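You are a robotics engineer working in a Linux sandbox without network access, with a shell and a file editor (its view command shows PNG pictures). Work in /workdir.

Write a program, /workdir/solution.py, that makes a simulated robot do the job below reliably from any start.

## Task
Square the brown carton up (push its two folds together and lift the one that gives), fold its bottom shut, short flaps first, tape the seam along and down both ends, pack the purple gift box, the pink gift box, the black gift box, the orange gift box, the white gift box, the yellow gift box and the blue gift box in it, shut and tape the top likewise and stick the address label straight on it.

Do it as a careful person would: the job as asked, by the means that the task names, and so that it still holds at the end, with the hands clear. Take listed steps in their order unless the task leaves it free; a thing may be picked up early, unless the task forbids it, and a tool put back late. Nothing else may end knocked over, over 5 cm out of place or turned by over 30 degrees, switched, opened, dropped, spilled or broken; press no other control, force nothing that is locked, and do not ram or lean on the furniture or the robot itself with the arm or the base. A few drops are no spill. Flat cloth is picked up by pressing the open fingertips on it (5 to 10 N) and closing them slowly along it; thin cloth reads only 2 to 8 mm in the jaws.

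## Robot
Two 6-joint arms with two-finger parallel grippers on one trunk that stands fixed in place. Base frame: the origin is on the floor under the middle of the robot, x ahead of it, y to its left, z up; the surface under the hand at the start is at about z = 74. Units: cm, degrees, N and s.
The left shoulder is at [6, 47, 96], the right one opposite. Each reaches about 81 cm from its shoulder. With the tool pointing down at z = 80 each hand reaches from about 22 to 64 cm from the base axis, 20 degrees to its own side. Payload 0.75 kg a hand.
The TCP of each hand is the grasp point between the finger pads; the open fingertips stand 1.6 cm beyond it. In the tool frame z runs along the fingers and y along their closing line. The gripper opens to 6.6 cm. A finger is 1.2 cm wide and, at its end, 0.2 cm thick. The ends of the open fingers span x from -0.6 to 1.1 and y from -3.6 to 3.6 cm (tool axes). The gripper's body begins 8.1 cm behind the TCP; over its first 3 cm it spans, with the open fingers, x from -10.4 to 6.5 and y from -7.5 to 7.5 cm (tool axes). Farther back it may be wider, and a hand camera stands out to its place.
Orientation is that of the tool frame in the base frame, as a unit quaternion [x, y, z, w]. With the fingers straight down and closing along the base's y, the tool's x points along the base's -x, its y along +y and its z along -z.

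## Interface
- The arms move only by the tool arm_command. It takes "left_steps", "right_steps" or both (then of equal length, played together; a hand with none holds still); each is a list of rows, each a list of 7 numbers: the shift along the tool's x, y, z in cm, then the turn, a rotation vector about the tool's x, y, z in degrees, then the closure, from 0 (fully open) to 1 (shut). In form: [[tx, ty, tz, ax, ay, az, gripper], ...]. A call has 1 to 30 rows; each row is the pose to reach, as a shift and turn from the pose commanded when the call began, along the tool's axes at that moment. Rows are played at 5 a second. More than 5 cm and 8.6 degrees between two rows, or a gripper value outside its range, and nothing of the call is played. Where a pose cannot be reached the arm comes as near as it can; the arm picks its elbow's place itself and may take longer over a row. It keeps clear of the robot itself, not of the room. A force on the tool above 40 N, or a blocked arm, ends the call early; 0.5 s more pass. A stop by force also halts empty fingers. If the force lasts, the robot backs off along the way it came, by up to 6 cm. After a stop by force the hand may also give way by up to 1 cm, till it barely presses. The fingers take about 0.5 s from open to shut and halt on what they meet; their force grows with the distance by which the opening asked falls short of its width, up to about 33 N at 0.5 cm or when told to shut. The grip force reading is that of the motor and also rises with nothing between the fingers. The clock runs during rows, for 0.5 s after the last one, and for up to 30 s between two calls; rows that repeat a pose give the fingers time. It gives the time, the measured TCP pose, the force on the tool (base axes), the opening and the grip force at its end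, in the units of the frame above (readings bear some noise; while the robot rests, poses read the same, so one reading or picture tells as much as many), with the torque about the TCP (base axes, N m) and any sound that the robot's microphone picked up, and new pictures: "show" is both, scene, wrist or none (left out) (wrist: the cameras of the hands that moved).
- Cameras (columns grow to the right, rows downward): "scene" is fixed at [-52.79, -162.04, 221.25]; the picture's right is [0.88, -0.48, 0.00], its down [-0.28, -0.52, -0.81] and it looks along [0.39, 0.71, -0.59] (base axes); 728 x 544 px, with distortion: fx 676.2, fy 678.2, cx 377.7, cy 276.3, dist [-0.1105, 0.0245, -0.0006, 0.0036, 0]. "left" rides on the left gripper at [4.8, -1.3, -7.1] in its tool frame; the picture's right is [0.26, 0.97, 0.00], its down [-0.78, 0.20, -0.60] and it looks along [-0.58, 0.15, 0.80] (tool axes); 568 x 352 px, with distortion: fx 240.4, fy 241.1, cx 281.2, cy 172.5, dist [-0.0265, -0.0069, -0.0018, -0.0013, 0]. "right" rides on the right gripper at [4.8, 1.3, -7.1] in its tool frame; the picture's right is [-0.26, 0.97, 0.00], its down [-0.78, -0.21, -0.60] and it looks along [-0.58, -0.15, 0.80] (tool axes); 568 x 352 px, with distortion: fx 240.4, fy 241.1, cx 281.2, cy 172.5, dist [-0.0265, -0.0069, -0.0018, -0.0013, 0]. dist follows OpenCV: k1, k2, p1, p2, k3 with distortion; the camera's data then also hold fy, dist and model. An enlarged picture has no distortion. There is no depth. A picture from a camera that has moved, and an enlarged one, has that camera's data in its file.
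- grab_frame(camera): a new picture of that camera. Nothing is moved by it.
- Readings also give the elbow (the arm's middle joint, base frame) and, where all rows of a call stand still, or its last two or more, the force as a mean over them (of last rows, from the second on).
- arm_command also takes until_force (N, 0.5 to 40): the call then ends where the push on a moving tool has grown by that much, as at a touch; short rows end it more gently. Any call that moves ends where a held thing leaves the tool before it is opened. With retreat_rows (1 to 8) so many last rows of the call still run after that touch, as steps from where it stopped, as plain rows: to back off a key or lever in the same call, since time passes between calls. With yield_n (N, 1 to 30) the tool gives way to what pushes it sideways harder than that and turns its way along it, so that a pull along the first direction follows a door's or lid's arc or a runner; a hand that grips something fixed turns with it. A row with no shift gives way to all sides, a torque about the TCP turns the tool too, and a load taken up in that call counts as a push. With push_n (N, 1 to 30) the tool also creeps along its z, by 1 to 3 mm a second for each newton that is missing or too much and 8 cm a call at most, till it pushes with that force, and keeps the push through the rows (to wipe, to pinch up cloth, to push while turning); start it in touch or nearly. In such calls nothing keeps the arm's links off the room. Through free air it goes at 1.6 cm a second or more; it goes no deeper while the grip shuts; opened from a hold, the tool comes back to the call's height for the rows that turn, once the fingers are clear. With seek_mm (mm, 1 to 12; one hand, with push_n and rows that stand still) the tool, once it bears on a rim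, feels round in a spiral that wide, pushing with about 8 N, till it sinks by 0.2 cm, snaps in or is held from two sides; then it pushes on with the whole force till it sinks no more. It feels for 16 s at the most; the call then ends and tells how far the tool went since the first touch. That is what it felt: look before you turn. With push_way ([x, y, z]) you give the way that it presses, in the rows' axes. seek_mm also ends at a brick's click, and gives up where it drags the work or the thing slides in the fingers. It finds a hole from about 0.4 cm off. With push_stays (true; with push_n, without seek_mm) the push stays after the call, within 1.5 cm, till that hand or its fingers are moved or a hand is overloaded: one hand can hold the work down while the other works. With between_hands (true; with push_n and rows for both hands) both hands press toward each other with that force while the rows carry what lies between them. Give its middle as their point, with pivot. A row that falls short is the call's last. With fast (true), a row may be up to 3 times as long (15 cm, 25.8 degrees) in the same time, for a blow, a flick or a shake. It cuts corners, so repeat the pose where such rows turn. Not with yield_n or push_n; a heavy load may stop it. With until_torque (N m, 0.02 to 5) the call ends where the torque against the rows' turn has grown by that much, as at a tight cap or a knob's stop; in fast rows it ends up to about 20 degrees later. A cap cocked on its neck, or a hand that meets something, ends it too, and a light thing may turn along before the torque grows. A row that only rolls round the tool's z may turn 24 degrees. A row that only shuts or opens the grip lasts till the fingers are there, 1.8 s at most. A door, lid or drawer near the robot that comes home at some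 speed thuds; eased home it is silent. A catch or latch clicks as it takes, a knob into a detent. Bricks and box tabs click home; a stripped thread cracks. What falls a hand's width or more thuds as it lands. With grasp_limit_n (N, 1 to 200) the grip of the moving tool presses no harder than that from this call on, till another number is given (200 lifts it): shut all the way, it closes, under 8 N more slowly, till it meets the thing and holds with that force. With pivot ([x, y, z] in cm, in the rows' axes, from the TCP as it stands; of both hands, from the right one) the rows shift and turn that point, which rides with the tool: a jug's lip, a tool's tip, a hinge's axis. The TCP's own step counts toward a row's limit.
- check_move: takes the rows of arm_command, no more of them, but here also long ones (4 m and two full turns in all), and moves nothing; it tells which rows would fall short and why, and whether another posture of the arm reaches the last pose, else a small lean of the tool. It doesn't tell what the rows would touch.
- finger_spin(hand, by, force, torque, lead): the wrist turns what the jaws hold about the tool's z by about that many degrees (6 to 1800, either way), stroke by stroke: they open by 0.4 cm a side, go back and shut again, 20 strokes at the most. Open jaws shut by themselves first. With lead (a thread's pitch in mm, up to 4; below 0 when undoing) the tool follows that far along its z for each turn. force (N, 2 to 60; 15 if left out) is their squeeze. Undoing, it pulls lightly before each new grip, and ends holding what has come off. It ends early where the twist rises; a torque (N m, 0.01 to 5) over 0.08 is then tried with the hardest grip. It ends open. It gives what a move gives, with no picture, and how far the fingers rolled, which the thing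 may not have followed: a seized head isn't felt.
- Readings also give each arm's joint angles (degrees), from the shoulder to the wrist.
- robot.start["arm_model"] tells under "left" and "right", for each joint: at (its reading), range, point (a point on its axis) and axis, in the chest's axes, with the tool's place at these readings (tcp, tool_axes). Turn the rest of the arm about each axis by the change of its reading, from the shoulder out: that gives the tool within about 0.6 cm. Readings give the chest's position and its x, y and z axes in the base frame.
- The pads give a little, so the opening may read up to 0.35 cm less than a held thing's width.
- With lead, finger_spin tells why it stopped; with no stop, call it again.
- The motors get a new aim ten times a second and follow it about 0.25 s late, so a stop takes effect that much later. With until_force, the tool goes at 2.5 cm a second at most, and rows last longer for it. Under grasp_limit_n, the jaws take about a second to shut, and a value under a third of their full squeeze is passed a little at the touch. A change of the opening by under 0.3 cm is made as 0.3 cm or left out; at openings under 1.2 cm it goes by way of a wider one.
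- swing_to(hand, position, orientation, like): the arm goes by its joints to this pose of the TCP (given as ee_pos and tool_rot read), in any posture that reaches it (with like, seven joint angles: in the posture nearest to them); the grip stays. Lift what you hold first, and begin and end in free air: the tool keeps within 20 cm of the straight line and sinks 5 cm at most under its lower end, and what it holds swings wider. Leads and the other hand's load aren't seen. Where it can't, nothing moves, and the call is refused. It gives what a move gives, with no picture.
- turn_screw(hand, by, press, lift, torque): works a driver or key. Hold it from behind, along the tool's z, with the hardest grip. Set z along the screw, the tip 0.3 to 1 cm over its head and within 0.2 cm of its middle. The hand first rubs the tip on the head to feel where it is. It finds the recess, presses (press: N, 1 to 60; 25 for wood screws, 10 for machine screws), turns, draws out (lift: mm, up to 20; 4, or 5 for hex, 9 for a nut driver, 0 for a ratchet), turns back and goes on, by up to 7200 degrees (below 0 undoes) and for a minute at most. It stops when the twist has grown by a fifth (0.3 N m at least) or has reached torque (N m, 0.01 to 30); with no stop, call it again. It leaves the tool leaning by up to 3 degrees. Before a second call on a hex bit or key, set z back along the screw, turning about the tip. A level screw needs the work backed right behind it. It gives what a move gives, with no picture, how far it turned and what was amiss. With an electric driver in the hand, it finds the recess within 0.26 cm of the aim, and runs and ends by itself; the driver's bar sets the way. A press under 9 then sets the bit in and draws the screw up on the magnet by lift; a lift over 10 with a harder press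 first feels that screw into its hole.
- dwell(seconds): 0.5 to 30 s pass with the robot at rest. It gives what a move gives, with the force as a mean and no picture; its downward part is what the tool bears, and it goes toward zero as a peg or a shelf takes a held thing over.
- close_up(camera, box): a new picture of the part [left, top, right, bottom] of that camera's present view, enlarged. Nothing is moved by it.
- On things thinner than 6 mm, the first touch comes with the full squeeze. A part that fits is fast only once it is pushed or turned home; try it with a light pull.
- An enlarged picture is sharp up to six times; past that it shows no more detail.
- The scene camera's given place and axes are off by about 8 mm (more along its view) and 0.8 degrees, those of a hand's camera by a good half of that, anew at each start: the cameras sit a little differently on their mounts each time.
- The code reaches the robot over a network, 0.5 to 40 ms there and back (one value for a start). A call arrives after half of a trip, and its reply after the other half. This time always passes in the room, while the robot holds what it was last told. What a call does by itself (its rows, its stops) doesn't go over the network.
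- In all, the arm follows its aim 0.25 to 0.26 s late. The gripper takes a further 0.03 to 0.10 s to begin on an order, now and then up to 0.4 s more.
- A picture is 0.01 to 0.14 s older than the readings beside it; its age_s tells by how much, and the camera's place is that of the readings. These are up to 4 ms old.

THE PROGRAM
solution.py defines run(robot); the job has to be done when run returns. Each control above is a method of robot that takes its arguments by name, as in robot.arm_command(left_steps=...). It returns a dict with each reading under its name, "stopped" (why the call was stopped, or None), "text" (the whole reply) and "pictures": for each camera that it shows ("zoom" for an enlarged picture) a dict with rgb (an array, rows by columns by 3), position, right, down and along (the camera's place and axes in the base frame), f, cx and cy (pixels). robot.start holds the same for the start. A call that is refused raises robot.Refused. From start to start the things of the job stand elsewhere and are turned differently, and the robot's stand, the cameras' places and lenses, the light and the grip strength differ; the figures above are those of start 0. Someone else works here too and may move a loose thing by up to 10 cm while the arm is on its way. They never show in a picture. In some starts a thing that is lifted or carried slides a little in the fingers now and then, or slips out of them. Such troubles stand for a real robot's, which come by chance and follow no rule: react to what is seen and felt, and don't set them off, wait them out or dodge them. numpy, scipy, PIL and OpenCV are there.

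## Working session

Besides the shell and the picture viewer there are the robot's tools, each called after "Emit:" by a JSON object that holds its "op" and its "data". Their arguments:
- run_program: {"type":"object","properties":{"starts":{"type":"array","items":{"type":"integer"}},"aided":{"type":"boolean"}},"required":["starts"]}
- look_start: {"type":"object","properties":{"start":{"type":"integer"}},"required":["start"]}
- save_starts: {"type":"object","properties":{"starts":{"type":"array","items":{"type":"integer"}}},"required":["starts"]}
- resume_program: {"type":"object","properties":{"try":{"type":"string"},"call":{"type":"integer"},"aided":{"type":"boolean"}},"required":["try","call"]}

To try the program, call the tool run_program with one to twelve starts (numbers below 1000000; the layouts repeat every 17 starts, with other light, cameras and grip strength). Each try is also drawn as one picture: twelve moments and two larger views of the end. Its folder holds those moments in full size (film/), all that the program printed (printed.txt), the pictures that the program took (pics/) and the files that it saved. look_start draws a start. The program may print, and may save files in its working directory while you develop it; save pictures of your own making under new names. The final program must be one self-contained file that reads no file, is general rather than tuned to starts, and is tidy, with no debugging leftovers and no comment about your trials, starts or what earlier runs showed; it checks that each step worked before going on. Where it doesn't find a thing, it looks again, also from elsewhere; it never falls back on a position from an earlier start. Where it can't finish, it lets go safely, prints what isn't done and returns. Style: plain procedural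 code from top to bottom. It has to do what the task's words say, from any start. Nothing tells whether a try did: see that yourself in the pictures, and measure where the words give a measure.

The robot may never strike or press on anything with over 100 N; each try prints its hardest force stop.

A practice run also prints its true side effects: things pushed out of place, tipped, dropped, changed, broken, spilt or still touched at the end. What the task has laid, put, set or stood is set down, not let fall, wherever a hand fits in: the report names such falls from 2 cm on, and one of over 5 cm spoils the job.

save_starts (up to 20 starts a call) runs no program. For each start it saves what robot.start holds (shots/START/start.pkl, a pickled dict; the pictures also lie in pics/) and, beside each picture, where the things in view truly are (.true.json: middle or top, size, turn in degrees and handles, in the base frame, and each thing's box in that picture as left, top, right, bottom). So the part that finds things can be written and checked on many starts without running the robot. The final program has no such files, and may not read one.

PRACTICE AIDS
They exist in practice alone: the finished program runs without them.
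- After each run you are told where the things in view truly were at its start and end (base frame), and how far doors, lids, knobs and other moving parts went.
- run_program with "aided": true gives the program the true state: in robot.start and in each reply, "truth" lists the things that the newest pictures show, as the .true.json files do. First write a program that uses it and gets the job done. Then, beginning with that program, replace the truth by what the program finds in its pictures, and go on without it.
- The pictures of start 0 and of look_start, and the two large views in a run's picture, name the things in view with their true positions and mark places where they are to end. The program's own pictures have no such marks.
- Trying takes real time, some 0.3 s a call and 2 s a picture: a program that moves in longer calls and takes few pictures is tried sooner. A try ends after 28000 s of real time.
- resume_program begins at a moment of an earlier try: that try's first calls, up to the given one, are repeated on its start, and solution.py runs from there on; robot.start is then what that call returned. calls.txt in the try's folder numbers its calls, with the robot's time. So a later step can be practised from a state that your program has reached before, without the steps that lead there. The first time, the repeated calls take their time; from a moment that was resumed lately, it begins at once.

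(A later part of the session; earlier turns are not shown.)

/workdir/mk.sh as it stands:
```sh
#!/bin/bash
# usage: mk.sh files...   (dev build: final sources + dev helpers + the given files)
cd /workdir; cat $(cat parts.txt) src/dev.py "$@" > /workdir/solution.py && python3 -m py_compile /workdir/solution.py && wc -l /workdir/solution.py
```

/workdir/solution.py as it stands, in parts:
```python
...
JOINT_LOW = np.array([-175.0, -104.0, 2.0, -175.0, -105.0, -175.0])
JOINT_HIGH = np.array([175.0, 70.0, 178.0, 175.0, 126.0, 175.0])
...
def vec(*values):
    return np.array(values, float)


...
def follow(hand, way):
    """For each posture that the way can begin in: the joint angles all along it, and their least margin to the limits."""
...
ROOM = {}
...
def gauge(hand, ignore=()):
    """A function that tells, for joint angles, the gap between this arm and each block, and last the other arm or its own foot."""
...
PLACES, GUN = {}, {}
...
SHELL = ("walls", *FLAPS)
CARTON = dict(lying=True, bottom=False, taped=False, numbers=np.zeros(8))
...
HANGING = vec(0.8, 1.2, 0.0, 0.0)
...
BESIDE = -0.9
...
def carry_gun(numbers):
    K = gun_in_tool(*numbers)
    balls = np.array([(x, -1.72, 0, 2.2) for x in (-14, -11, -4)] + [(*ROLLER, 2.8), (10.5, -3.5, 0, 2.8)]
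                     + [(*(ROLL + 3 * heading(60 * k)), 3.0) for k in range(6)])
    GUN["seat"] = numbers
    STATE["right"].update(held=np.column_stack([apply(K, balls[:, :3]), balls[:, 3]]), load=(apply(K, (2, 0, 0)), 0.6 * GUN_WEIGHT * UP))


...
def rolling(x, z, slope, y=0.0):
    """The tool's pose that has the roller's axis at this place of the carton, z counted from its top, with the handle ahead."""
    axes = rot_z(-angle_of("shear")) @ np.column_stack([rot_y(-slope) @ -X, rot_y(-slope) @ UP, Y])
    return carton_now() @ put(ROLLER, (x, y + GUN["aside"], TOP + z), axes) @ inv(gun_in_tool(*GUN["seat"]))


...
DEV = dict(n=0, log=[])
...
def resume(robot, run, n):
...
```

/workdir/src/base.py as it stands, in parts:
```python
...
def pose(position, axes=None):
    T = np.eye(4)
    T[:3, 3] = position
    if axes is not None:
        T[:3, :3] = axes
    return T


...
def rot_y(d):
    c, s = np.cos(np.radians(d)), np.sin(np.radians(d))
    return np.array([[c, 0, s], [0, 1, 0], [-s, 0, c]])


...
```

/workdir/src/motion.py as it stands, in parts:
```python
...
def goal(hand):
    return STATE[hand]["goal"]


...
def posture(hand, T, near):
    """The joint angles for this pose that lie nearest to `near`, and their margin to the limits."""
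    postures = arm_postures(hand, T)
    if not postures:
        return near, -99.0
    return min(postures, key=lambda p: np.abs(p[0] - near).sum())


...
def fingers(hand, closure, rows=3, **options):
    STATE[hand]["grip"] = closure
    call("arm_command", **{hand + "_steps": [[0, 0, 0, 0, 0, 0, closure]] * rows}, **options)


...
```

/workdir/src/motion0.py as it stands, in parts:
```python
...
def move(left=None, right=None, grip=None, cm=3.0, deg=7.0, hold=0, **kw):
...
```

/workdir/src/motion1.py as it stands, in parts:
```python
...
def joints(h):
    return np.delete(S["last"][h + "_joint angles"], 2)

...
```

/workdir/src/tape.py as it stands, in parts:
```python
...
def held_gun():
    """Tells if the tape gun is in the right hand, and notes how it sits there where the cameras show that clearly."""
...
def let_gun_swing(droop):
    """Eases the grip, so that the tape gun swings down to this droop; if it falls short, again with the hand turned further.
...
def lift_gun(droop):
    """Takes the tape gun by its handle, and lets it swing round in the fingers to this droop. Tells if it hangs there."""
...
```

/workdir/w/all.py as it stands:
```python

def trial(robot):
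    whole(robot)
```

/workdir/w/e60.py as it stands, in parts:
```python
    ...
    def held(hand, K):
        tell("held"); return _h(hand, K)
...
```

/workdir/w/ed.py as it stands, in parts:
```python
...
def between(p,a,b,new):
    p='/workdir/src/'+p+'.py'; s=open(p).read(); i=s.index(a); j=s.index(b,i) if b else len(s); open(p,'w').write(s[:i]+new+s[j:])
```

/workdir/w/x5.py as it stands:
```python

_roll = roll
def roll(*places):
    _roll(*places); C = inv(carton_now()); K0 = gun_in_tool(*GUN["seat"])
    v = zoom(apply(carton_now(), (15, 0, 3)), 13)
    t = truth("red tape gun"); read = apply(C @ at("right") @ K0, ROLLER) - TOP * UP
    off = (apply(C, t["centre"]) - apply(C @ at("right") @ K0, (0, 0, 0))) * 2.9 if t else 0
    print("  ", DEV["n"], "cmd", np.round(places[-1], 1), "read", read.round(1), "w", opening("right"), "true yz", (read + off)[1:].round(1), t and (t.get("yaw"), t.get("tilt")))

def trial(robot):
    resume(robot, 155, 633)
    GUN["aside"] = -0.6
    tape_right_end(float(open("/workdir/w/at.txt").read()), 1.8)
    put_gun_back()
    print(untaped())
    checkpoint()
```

```bash
cd /workdir; sed -n 1,216p src/room.py | grep -v "^$" | sed -n 1,200p; grep -n "def workplace" -A8 src/setup.py
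```

```text
# ---------------------------------------------------------------- keeping clear
ROOM = {}
BERTH = 3.0
def prism(T, outline, low, high):
    """A convex solid: the corners of its lower and upper face, anticlockwise. Over eight corners a face, it counts as round."""
    outline = np.asarray(outline, float)
    return np.array([apply(T, np.column_stack([outline, np.full(len(outline), z)])) for z in (low, high)])
def block(T, low, high):
    return prism(T, [(low[0], low[1]), (high[0], low[1]), (high[0], high[1]), (low[0], high[1])], low[2], high[2])
def drum(T, centre, radius, low, high, corners=32):
    angles = np.linspace(0, 2 * np.pi, corners, endpoint=False)
    return prism(T, np.column_stack([np.cos(angles), np.sin(angles)]) * radius + centre[:2], low, high)
def stand_solids(margin=0.0):
    return [block(np.eye(4), (-24, -61, 77), (17.6 + margin, 61, 83.8 + margin)), block(np.eye(4), (-24, -7, 70), (-8, 7, 165))]
def furnish():
    """The robot's stand, the table and the walls, as blocks that the arms keep out of."""
    here = np.eye(4)
    ROOM.update(table=[block(here, (10, -120, 60), (100, 90, TABLE))],
                room=[block(here, (85, -120, 60), (100, 90, 200)), block(here, (-40, 64, 60), (100, 90, 200))],
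                neighbour=[block(here, (20, -120, 60), (100, -66, 92)), block(here, (55, -120, 60), (100, -62, 112))],
                stand=stand_solids(1.5))
def hand_balls(hand):
    """Balls that cover the hand, in the tool's frame: a centre and a radius each."""
    half = opening(hand) / 2
    fingers_ = [(0.25 + edge * (0.25 + 0.18 * back), side * (half + 0.1 + 0.17 * back), 1.6 - back, 0.3 + 0.19 * back)
                for side in (1, -1) for edge in (1, -1) for back in (0.25, 1.2, 2.3, 3.6, 5.0, 6.6)]
    rail = [(0, y, -8.8, 2.4) for y in (-5.6, -2.8, 0, 2.8, 5.6)]
    return np.array(fingers_ + rail + [(4.8, -1.3 * SIDE[hand], -8.2, 2.5), (-8.5, 0, -12, 3.4), (-4.5, 0, -12.3, 3),
                                       (0, 0, -13, 3.8), (0, 0, -19, 4)])
def balls_along(first, last, count, radius):
    return np.column_stack([np.linspace(first, last, count), np.full(count, radius)])
def arm_balls(hand, q):
    """Balls that cover the hand, what it holds and the arm, in the base frame; the last five are the arm's foot."""
    elbow, wrist, T = arm_frames(hand, q)
    balls = np.vstack([hand_balls(hand), STATE[hand]["held"]])
    knee = SHOULDER[hand] + rot_z(-SIDE[hand] * q[0]) @ rot_y(q[1]) @ UP * 30
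    return np.vstack([np.column_stack([apply(T, balls[:, :3]), balls[:, 3]]), balls_along(wrist, elbow, 7, 4.5)[1:],
                      balls_along(knee, SHOULDER[hand], 7, 4.0)[:6], balls_along(SHOULDER[hand], SHOULDER[hand] - 8 * UP, 2, 8.5)])
def other(hand):
    return HANDS[hand == "left"]
def ruler(blocks):
    """A function that tells the gaps between each of these blocks and some balls."""
    blocks = np.array(blocks)
    edges = np.stack([blocks[:, 0, 1], blocks[:, 0, 3], blocks[:, 1, 0]], 1) - blocks[:, :1, 0]
    centres, sizes = blocks.mean((1, 2)), np.linalg.norm(edges, axis=2)
    axes = (edges / sizes[..., None]).transpose(0, 2, 1)
    def gaps(balls):
        beyond = np.abs((balls[:, :3] - centres[:, None]) @ axes) - sizes[:, None] / 2
        return np.linalg.norm(beyond.clip(0), axis=2) + beyond.max(2).clip(max=0) - balls[:, 3]
    return gaps
def blocks_but(ignore):
    return [solid for name, solids in ROOM.items() if name not in ignore for solid in solids]
def gauge(hand, ignore=()):
    """A function that tells, for joint angles, the gap between this arm and each block, and last the other arm or its own foot."""
    outside, beside = ruler(blocks_but(ignore)), arm_balls(hand, joints(hand))[-2:]
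    if other(hand) not in ignore:
        beside = np.vstack([beside, arm_balls(other(hand), joints(other(hand))) + (0, 0, 0, 1)])
    def gaps(q):
        balls = arm_balls(hand, q)[:-5]
        apart = np.linalg.norm(balls[:, None, :3] - beside[:, :3], axis=2) - balls[:, 3:] - beside[:, 3]
        return np.append(outside(balls).min(1), apart.min())
    return gaps
def sweep(a, b):
    """About how far the hand goes between two postures, in cm."""
    return np.abs(b - a) @ vec(0.9, 0.9, 0.7, 0.35, 0.35, 0.2)
def lever(hand, q):
    """How far out from the line between the finger pads the hand's load hangs."""
    axes, load = arm_frames(hand, q)[2][:3, :3], STATE[hand]["load"]
    return 0.0 if load is None else abs(np.cross(axes @ load[0], UP) @ axes[:, 1])
def stops_between(hand, first, last, count):
    """Postures scattered about the way between two others, those that make the shortest detour first."""
    chance = np.random.default_rng(count)
    stops, ends = [], [arm_frames(hand, q)[2] for q in (first, last)]
    for t, wide in zip(chance.uniform(-0.2, 1.2, count).clip(0, 1), chance.uniform(0.2, 1.3, count)):
        between, T = first + t * (last - first), shifted(blend(*ends, t), wide * (12 * UP + 10 * chance.normal(size=3)))
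        stops += [between + wide * chance.normal(size=6) * (25, 30, 30, 30, 30, 25), posture(hand, T, between)[0]]
    stops = [q for q in stops if (q > JOINT_LOW + 12).all() and (q < JOINT_HIGH - 4).all() and abs(q[4]) > 10 and 25 < q[2] < 150]
    return sorted(stops, key=lambda q: sweep(first, q) + sweep(q, last))
def route(hand, first, last):
    """Postures by which the arm gets from one to the other without touching anything or letting a load swing in the fingers.
    Chains of stops grow from both ends till two of them meet."""
    room = gauge(hand)
    gaps = lambda q: np.append(room(q), BERTH + 5 - lever(hand, q))
    free = lambda a, b: all((gaps(q) >= need).all() for q in np.linspace(a, b, 3 + int(sweep(a, b) / 2.5)))
    for berth, count in ((BERTH, 700), (1.5, 2000)):
        need, trees = np.minimum(berth, np.minimum(gaps(first), gaps(last)) - 0.3), ([[first]], [[last]])
        if free(first, last):
            return [last]
        for stop in (q for q in stops_between(hand, first, last, count) if (gaps(q) >= need + berth / 3).all()):
            nearest = [tree[:1] + sorted(tree[1:], key=lambda chain: sweep(chain[-1], stop) + 8 * len(chain))[:5] for tree in trees]
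            ahead, behind = (next((chain + [stop] for chain in chains if free(chain[-1], stop)), None) for chains in nearest)
            if ahead and behind:
                return ahead[1:] + behind[-2::-1]
            for tree, chain in zip(trees, (ahead, behind)):
                tree += [chain] if chain else []
    raise Trouble("the %s arm has no free way" % hand)
def glide(hand, first, last):
    """Swings between two postures; in parts where the tool would stray far from the straight line, or the robot finds no way."""
    postures = np.linspace(first, last, 13)
    path = np.array([arm_frames(hand, q)[2][:3, 3] for q in postures])
    stray = np.linalg.norm(path - np.linspace(path[0], path[-1], 13), axis=1).max()
    if stray < 14 and path[:, 2].min() > path[[0, -1], 2].min() - 3:
        try:
            return swing(hand, last) or halt([hand])
        except STATE["robot"].Refused:
            if sweep(first, last) < 15:
                return move(**{hand: [arm_frames(hand, q)[2] for q in postures[3::3]]})
    middle = next((postures[k] for k in (6, 5, 7, 4, 8) if abs(postures[k, 4]) > 10), postures[6])
    return glide(hand, first, middle) and glide(hand, middle, last)
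def travel(hand, q):
    """Takes the arm through free air to these joint angles. If it meets something, it rises and plans its way anew."""
    for attempt in range(3):
        stops = [joints(hand)] + route(hand, joints(hand), q)
        if all(glide(hand, first, last) for first, last in zip(stops, stops[1:])):
            return
        if "force" in STATE["stop"] or "blocked" in STATE["stop"]:
            if attempt or posture(hand, shifted(at(hand), 5 * UP), joints(hand))[1] < 0:
                break
            move(**{hand: shifted(at(hand), 5 * UP)}, cm=1.0)
    raise Trouble("the %s arm met something on its way" % hand)
def rate(hand, ways, ignore=(), reach=12.0, gap=1.5):
    """Of these ways, the first that the arm can follow with room to spare, else the best one: its merit (1 at best,
    below 0 if it cannot be followed), its number, the way itself and the posture that it begins in."""
    gaps, best = gauge(hand, ignore), (-9.0, None, None, None)
    for number, way in enumerate(ways):
        for postures, margin in follow(hand, way):
            if margin > -2.8 and margin / reach > best[0]:
                merit = min(margin / reach, min(gaps(q).min() for q in postures) / gap, 1.0)
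                best = max(best, (merit - sweep(joints(hand), postures[0]) / 5000, number, way, postures[0]), key=lambda item: item[0])
        if best[0] > 0.93:
            break
    return best
def choose(hand, ways, ignore=(), reach=12.0, gap=1.5):
    merit, _, way, q = rate(hand, ways, ignore, reach, gap)
    if merit < -0.3:
        raise Trouble("the %s hand cannot get there" % hand)
    return way, q
def set_out(hand, ways, ignore=(), reach=12.0, gap=1.5):
    """Chooses one of the ways and takes the arm to its first pose."""
    way, q = choose(hand, ways, ignore, reach, gap)
    travel(hand, q)
    return way
def set_out_both(ways, ignore=(), reach=12.0, gap=1.5):
    """Chooses a way for each hand, so that the two can be played together, and takes the arms to their first poses."""
    rated = [sorted((rate(hand, [way], (*ignore, other(hand)), reach, gap) for way in ways[hand]), key=lambda item: -round(item[0], 1))[:8]
             for hand in HANDS]
    bodies = [[np.array([arm_balls(hand, posture(hand, T, item[3])[0]) for T in item[2]]) for item in items if item[0] > -0.3]
              for hand, items in zip(HANDS, rated)]
    best = -0.3, None
    for left, a in zip(rated[0], bodies[0]):
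        for right, b in zip(rated[1], bodies[1]):
            apart = np.linalg.norm(a[:, :, None, :3] - b[:, None, :, :3], axis=3) - a[:, :, None, 3] - b[:, None, :, 3]
            merit = min(left[0], right[0], apart.min() / 1.5)
            best = (merit, (left, right)) if merit > best[0] + 0.08 else best
    if best[1] is None:
        raise Trouble("the hands cannot get there together")
    for hand, item in zip(HANDS, best[1]):
        travel(hand, item[3])
    return [item[2] for item in best[1]]
def facing(hand, place, along, roll=0.0):
    """Tool axes with the fingers this way and the camera toward the shoulder, then rolled."""
    outward = unit((np.asarray(place) - SHOULDER[hand]) * (1, 1, 0))
    return tool_axes(along, np.cross(UP, outward)) @ rot_z(roll)
8:def workplace():
9-    return vec(max(37.0, STATE["edge"] + 8.5), -3.5, DIAGONAL)
10-
11-
12-def anvil_way(F, along):
13-    """The left hand, half open, standing on the table behind the left fold."""
14-    T = F @ put(TIP, (-13.3, along - 0.6, -0.2), tool_axes(lean(X, 27), -Y))
15-    return [shifted(T, 10 * UP), shifted(T, 2 * UP), T]
16-
```

```bash
cd /workdir; cat > w/slope.py <<'EOF'
import sys,pickle,numpy as np
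sys.path.insert(0,'/workdir'); import solution as S
from solution import *
class R: start=None
S.DEV['start']=sys.argv[2]; S.resume(R,int(sys.argv[1]),int(sys.argv[3]))
names=[n for n,s in ROOM.items() if n not in SHELL for _ in s]+['self']
print(CARTON['numbers'].round(1), GUN['seat'], PLACES['easel'])
for droop in (130,136,142,148,154):
    carry_gun(vec(droop,*HANGING)); out=[]
    for first,last in ((-6, -6), (-5, 0), (-2, 4), (2, 8), (8, 13)):
        h=-0.7; way=[rolling(*p,BESIDE) for p in [(18, h + 4, first), (16, h, first), (11, h - 0.5, first), (11, -6.4, last), (16, -6.4, last)]]
        g=gauge('right',(*SHELL,'left')); best=(-99,)
        for ps,m in follow('right',way):
            G=np.min([g(q) for q in ps],0); P=np.array(ps); lim=np.minimum(P-JOINT_LOW,JOINT_HIGH-P).min(0)
            best=max(best,(round(min(m/6,G.min()),2),'m%.0f(j%d) g%.1f(%s)'%(m,lim.argmin(),G.min(),names[G.argmin()][:5])))
        out.append('%3d: %s'%(first,best[-1]))
    print(droop,' | '.join(out))
print(way[2][:3,3].round(1), way[2][:3,2].round(2))
EOF
python3 w/slope.py 155 412 633
```

```text
[ 36.7  -3.5 -46.7  -2.7  86.7  89.   89.9 102.1] [135.86   0.75   1.05  -0.43   0.41] [ 74.22 -11.86   0.04]
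130  -6: -99 |  -5: -99 |  -2: -99 |   2: -99 |   8: m-0(j1) g1.2(table)
136  -6: m-5(j1) g4.1(neigh) |  -5: m-5(j1) g2.6(table) |  -2: m-4(j1) g1.2(table) |   2: m1(j1) g1.2(table) |   8: m7(j1) g1.2(table)
142  -6: m-10(j1) g-3.5(table) |  -5: m-3(j1) g-0.6(table) |  -2: m2(j1) g1.2(table) |   2: m6(j1) g1.2(table) |   8: m11(j1) g1.2(table)
148  -6: m-5(j1) g-3.4(table) |  -5: m2(j1) g-0.6(table) |  -2: m6(j1) g1.2(table) |   2: m10(j1) g1.2(table) |   8: m14(j1) g1.2(table)
154  -6: m-0(j1) g-3.4(table) |  -5: m5(j1) g-0.6(table) |  -2: m9(j1) g1.3(table) |   2: m13(j1) g1.2(table) |   8: m17(j1) g1.2(table)
[ 58.6 -28.5  89.8] [ 0.31  0.95 -0.06]
```

```bash
cd /workdir; cat > w/st3.py <<'EOF'
import re,glob,pickle,os
for f in sorted(glob.glob('/workdir/runs/1[345][0-9]_start*/printed.txt')):
    if int(f.split('/')[3][:3])<138: continue
    L=open(f).read().split('\n'); out=[]
    for i,l in enumerate(L):
        if l.startswith('== 4') or l.startswith('== 9'):
            g=[]
            for m in L[i+1:]:
                k=re.match(r'gun \[ *([\d.]+)',m)
                if k: g.append(float(k[1]))
                else: break
            s=next((m.split(')')[0][10:] for m in L[i+1:] if m.startswith('   slope')),'')
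            out.append(' '.join('%.0f'%x for x in g).ljust(20)+s.ljust(8))
    if out: print(f.split('/')[3][:3]+'/'+f.split('/')[3][-3:],' | '.join(out))
EOF
python3 w/st3.py
```

```text
138/310 141 141             2, 8     | 140 140             8, 13   
138/311 145 130 134 133     -5, 0    | 135 135 135         8, 13   
138/312                             
138/313 138 138             -6, -6   | 134 134 133         2, 8    
138/314 140 140             -6, -6   | 141 140             2, 8    
138/315 137 137             -6, -6   | 139 139             -2, 4   
138/316 144 144             -6, -6   | 144 143             2, 8    
138/317 139 139             -6, -6   | 137 136             2, 8    
138/318 149 149             -6, -6   | 149 149             -2, 4   
138/319 141 133 133 132     -6, -6   | 145 129 139 138     2, 8    
140/312 142 127 142 142     -6, -6   | 131 132 132 132     8, 13   
140/319 141 128 140 138     -5, 0    | 146 130 135 135     8, 13   
140/320 140 140             -6, -6   | 142 142             -2, 4   
140/321 143 143             -6, -6   | 140 140             2, 8    
140/322 143 142             -6, -6   | 145 144             -2, 4   
140/323 139 138             -6, -6   | 142 142             -2, 4   
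140/324 142 142             -6, -6   | 139 138             8, 13   
140/325 133 134 132         -5, 0    | 136 139             2, 8    
140/326 139 139             -6, -6   | 141 141             2, 8    
140/327 135 134 134         -6, -6   | 146 131 136 136     2, 8    
141/330 138 142             -6, -6   | 139 138             2, 8    
141/331 145 144             -6, -6   | 142 142             -2, 4   
141/332 142 139             -6, -6   | 145 143             -2, 4   
141/333 136 136 135         -6, -6   | 136 136 135         2, 8    
141/334 148 145             -6, -6  
141/335 147 148             -6, -6   | 149 149             -2, 4   
141/336                     -6, -6   | 143 143             2, 8    
141/337 144 144             -6, -6   | 143 143             -2, 4   
141/338 143 143             -6, -6   | 141 140             2, 8    
141/339 146 146             -6, -6   | 145 146             -2, 4   
145/334 147 144             8, 13   
146/334 148 145             -2, 4   
148/407 143 142             -6, -6  
151/407 146 145             -2, 4   
153/412 133 134 135         -6, -6  
153/417 141 141             -6, -6   | 143 143             2, 8    
```

```bash
cd /workdir; python3 - <<'EOF'
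import sys; sys.path.insert(0,'/workdir/w'); from ed import *
between('tape','def let_gun_swing(','def lift_gun(','''def let_gun_swing(droop):
    """Eases the grip, so that the tape gun swings down to this droop; if it falls short, again with the hand turned on
    by as much as the fingers' friction holds it back. Tells if it is still held."""
    for attempt in range(2):
        fingers("right", 1.0, 8, grasp_limit_n=10)
        fingers("right", 1.0, 6, grasp_limit_n=200)
        if not held_gun():
            return False
        turned = [goal("right") @ pose((0, 0, 0), rot_y(-more)) for more in (19, 14, 9)]
        further = [T for T in turned if posture("right", T, joints("right"))[1] > 0]
        if attempt or GUN["seat"][0] > droop - 0.5 or not further or not move(right=further[0]):
            return True
        carry_gun(vec(droop + 2, *HANGING))


''')
EOF
sed -i 's/resume(robot, 155, 633)/resume(robot, 154, 617); take_gun(); checkpoint()/' w/x5.py; echo -2.0 > w/at.txt; ./mk.sh w/all.py w/x5.py
```

```text
2823 /workdir/solution.py
```

Emit:
{"op": "resume_program", "data": {"try": "154_start412", "call": 617, "aided": true}}

```text
start 412: the program ran to its end; ended at 1013 s after 69 calls; force stops 0; side effects: none; picture: runs/157_start412/film.png
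truly, at the start (base frame, cm): purple gift box middle [34.4, 19.1, 75.9], turned -100.0 degrees; brown carton inside top [45.2, 2.5, 82.8], turned -90.0 degrees; pink gift box middle [53.7, 35.1, 75.9], turned -176.0 degrees; black gift box middle [50.8, 21.8, 75.9], turned -122.0 degrees; orange gift box middle [42.2, 23.1, 75.9], turned -117.0 degrees; white gift box middle [42.0, -54.1, 75.9], turned 75.0 degrees; yellow gift box middle [56.1, -57.3, 75.9], turned -148.0 degrees; blue gift box middle [68.8, -55.2, 75.9], turned 67.0 degrees; address label middle [61.2, 26.0, 81.5], turned -90.0 degrees; brown carton back bottom flap middle [40.3, -14.5, 75.2], turned to 0.0 degrees (shut 90.0, open 0.0); brown carton right bottom flap middle [40.7, -18.0, 74.5], turned to -0.0 degrees (shut 90.0, open 0.0); brown carton back wall middle [49.7, -14.5, 75.2], turned to 178.0 degrees (shut 90.0, open 0.0); brown carton left bottom flap middle [40.7, 6.0, 74.9], turned to 0.0 degrees (shut 90.0, open 0.0); brown carton right wall middle [49.7, -18.0, 74.5], turned to 2.0 degrees (shut 90.0, open 0.0); brown carton front bottom flap middle [40.3, 2.5, 74.2], turned to 0.0 degrees (shut 90.0, open 0.0); brown carton left wall middle [49.7, 6.0, 74.9], turned to 2.0 degrees (shut 90.0, open 0.0)
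truly, at the end (base frame, cm): brown carton middle [43.3, 2.3, 79.2], turned -47.0 degrees; address label middle [61.2, 26.0, 81.5], turned -90.0 degrees; brown carton left wall middle [28.8, 5.0, 79.2], turned to 87.7 degrees (shut 90.0, open 0.0); brown carton right wall middle [45.5, -12.8, 79.2], turned to 87.7 degrees (shut 90.0, open 0.0); brown carton left top flap middle [31.9, 1.9, 83.9], turned to 89.9 degrees (shut 90.0, open 0.0); brown carton right top flap middle [42.5, -9.8, 82.9], turned to 103.0 degrees (shut 90.0, open 0.0); red tape gun middle [51.1, -37.7, 76.9], turned 2.0 degrees; brown carton back top flap middle [34.2, -7.1, 84.3], turned to 90.2 degrees (shut 90.0, open 0.0); brown carton left bottom flap middle [31.9, 1.9, 74.5], turned to 89.7 degrees (shut 90.0, open 0.0); brown carton front top flap middle [40.1, -0.7, 84.3], turned to 90.1 degrees (shut 90.0, open 0.0); brown carton back wall middle [31.1, -10.1, 79.2], turned to 92.3 degrees (shut 90.0, open 0.0); brown carton back bottom flap middle [34.2, -7.1, 74.2], turned to 90.0 degrees (shut 90.0, open 0.0); brown carton front bottom flap middle [40.1, -0.7, 74.2], turned to 90.0 degrees (shut 90.0, open 0.0); leaflet middle [83.6, -12.0, 87.3], turned -90.0 degrees; label feeder middle [63.8, 26.0, 77.7], turned -90.0 degrees
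truly, parts that move: brown carton back bottom flap turns from 90 (shut) to 0 (open) degrees: 0 at the start, 0 to 90 on the way, 90 at the end; brown carton right bottom flap turns from 90 (shut) to 0 (open) degrees: -0 at the start, -0 to 89.7 on the way, 89.7 at the end; brown carton back wall turns from 90 (shut) to 0 (open) degrees: 178 at the start, 92.3 to 178 on the way, 92.3 at the end; brown carton left bottom flap turns from 90 (shut) to 0 (open) degrees: 0 at the start, 0 to 89.7 on the way, 89.7 at the end; brown carton right wall turns from 90 (shut) to 0 (open) degrees: 2 at the start, 2 to 87.7 on the way, 87.7 at the end; brown carton front bottom flap turns from 90 (shut) to 0 (open) degrees: 0 at the start, 0 to 90 on the way, 90 at the end; brown carton left wall turns from 90 (shut) to 0 (open) degrees: 2 at the start, 2 to 87.7 on the way, 87.7 at the end; brown carton right top flap turns from 90 (shut) to 0 (open) degrees: 103.1 at the start, 103 to 103.1 on the way, 103 at the end
```

```bash
cd /workdir; cut -c1-220 runs/157_start412/printed.txt
```

```text
gun [135.    0.8   1.1  -0.3   0.3] 0.2 0.71
gun [139.1   0.8   1.4   0.4   0.4] 0.3 0.25
gun [152.2   1.1   1.1  -0.4   0.3] 0.2 0.71
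CHECKPOINT 633
   slope (-2, 4) 0.9652932734030057
gun [152.2   1.1   1.4  -0.1   0.2] 0.2 0.55
   643 cmd [16.5 -2.  -2.  -0.9] read [16.7 -1.3 -1.8] w 2.18 true yz [-2.5 -1.2] (136.0, 89)
   645 cmd [15.  -2.  -2.  -0.9] read [15.  -1.3 -2. ] w 2.18 true yz [-2.3 -1.3] (135.0, 89)
   647 cmd [13.  -2.  -2.  -0.9] read [14.1 -0.9 -1.7] w 2.18 true yz [-2.4 -1.5] (135.0, 88)
   press 13.0 -2.0 [1.1 0.6 0.3] 2.18
   649 cmd [12.3 -2.3 -2.  -0.9] read [13.8 -0.7 -1.9] w 2.27 true yz [-2.6 -3.1] (135.0, 87)
   press 12.3 -2.0 [1.5 0.8 0.4] 2.27
   651 cmd [11.8 -1.4 -2.  -0.9] read [13.5 -0.7 -1. ] w 2.33 true yz [-2.8 -3.2] (135.0, 86)
   press 11.8 -2.0 [1.6 0.8 0.4] 2.33
   653 cmd [11.5 -0.8 -2.  -0.9] read [13.3 -0.6 -0.3] w 2.4 true yz [-2.9 -3.3] (136.0, 85)
   press 11.5 -2.0 [1.8 0.9 0.4] 2.4
   655 cmd [11.5 -0.  -2.  -0.9] read [13.  -0.7 -0. ] w 2.45 true yz [-3.1 -3.7] (136.0, 85)
   press 11.5 -2.0 [ 1.5  0.8 -0. ] 2.45
   657 cmd [11.5  0.1 -0.  -0.9] read [12.8 -0.7  0.2] w 2.47 true yz [-3.1 -3.6] (136.0, 84)
   press 11.5 -2.9 [1.3 0.8 0.1] 2.47
   659 cmd [11.5 -1.6  2.  -0.9] read [12.7 -0.9 -1.1] w 2.47 true yz [-3.4 -5.1] (137.0, 85)
   press 11.5 -4.6 [1.2 0.6 0.5] 2.47
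   661 cmd [11.5 -3.2  4.  -0.9] read [12.6 -0.8 -2.7] w 2.47 true yz [-3.4 -6.6] (137.0, 85)
   press 11.5 -5.9 [1.1 0.7 0.4] 2.47
gun [155.9   0.8   1.1  -0.   -0.3] 1.0 0.39
inspect [ 37.1  -3.9 -46.8  -2.4  85.7  87.2  90.1 102.1] [np.float64(0.57)]
tape {'left': True, 'corner': True, 'right': False, 'top': np.True_}
['right']
CHECKPOINT 684
                                                                                                                                                                                                                            
```

```bash
cd /workdir && ls && cat w/x5.py && cat w/at.txt; ls runs | tail -20
```

```text
__pycache__
final_v147.py
final_v152.py
lp.sh
mk.sh
odd.sh
parts.txt
pics
pm.sh
runs
shots
solution.py
sq.sh
src
src_v140
src_v146
src_v147
start0
sum.sh
w

_roll = roll
def roll(*places):
    _roll(*places); C = inv(carton_now()); K0 = gun_in_tool(*GUN["seat"])
    v = zoom(apply(carton_now(), (15, 0, 3)), 13)
    t = truth("red tape gun"); read = apply(C @ at("right") @ K0, ROLLER) - TOP * UP
    off = (apply(C, t["centre"]) - apply(C @ at("right") @ K0, (0, 0, 0))) * 2.9 if t else 0
    print("  ", DEV["n"], "cmd", np.round(places[-1], 1), "read", read.round(1), "w", opening("right"), "true yz", (read + off)[1:].round(1), t and (t.get("yaw"), t.get("tilt")))

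def trial(robot):
    resume(robot, 154, 617); take_gun(); checkpoint()
    GUN["aside"] = -0.6
    tape_right_end(float(open("/workdir/w/at.txt").read()), 1.8)
    put_gun_back()
    print(untaped())
    checkpoint()
-2.0
148_start407
149_start407
150_start407
151_start407
152_start410
152_start411
152_start412
152_start413
152_start414
152_start415
152_start416
152_start417
152_start418
152_start419
153_start412
153_start417
154_start412
155_start412
156_start412
157_start412
```

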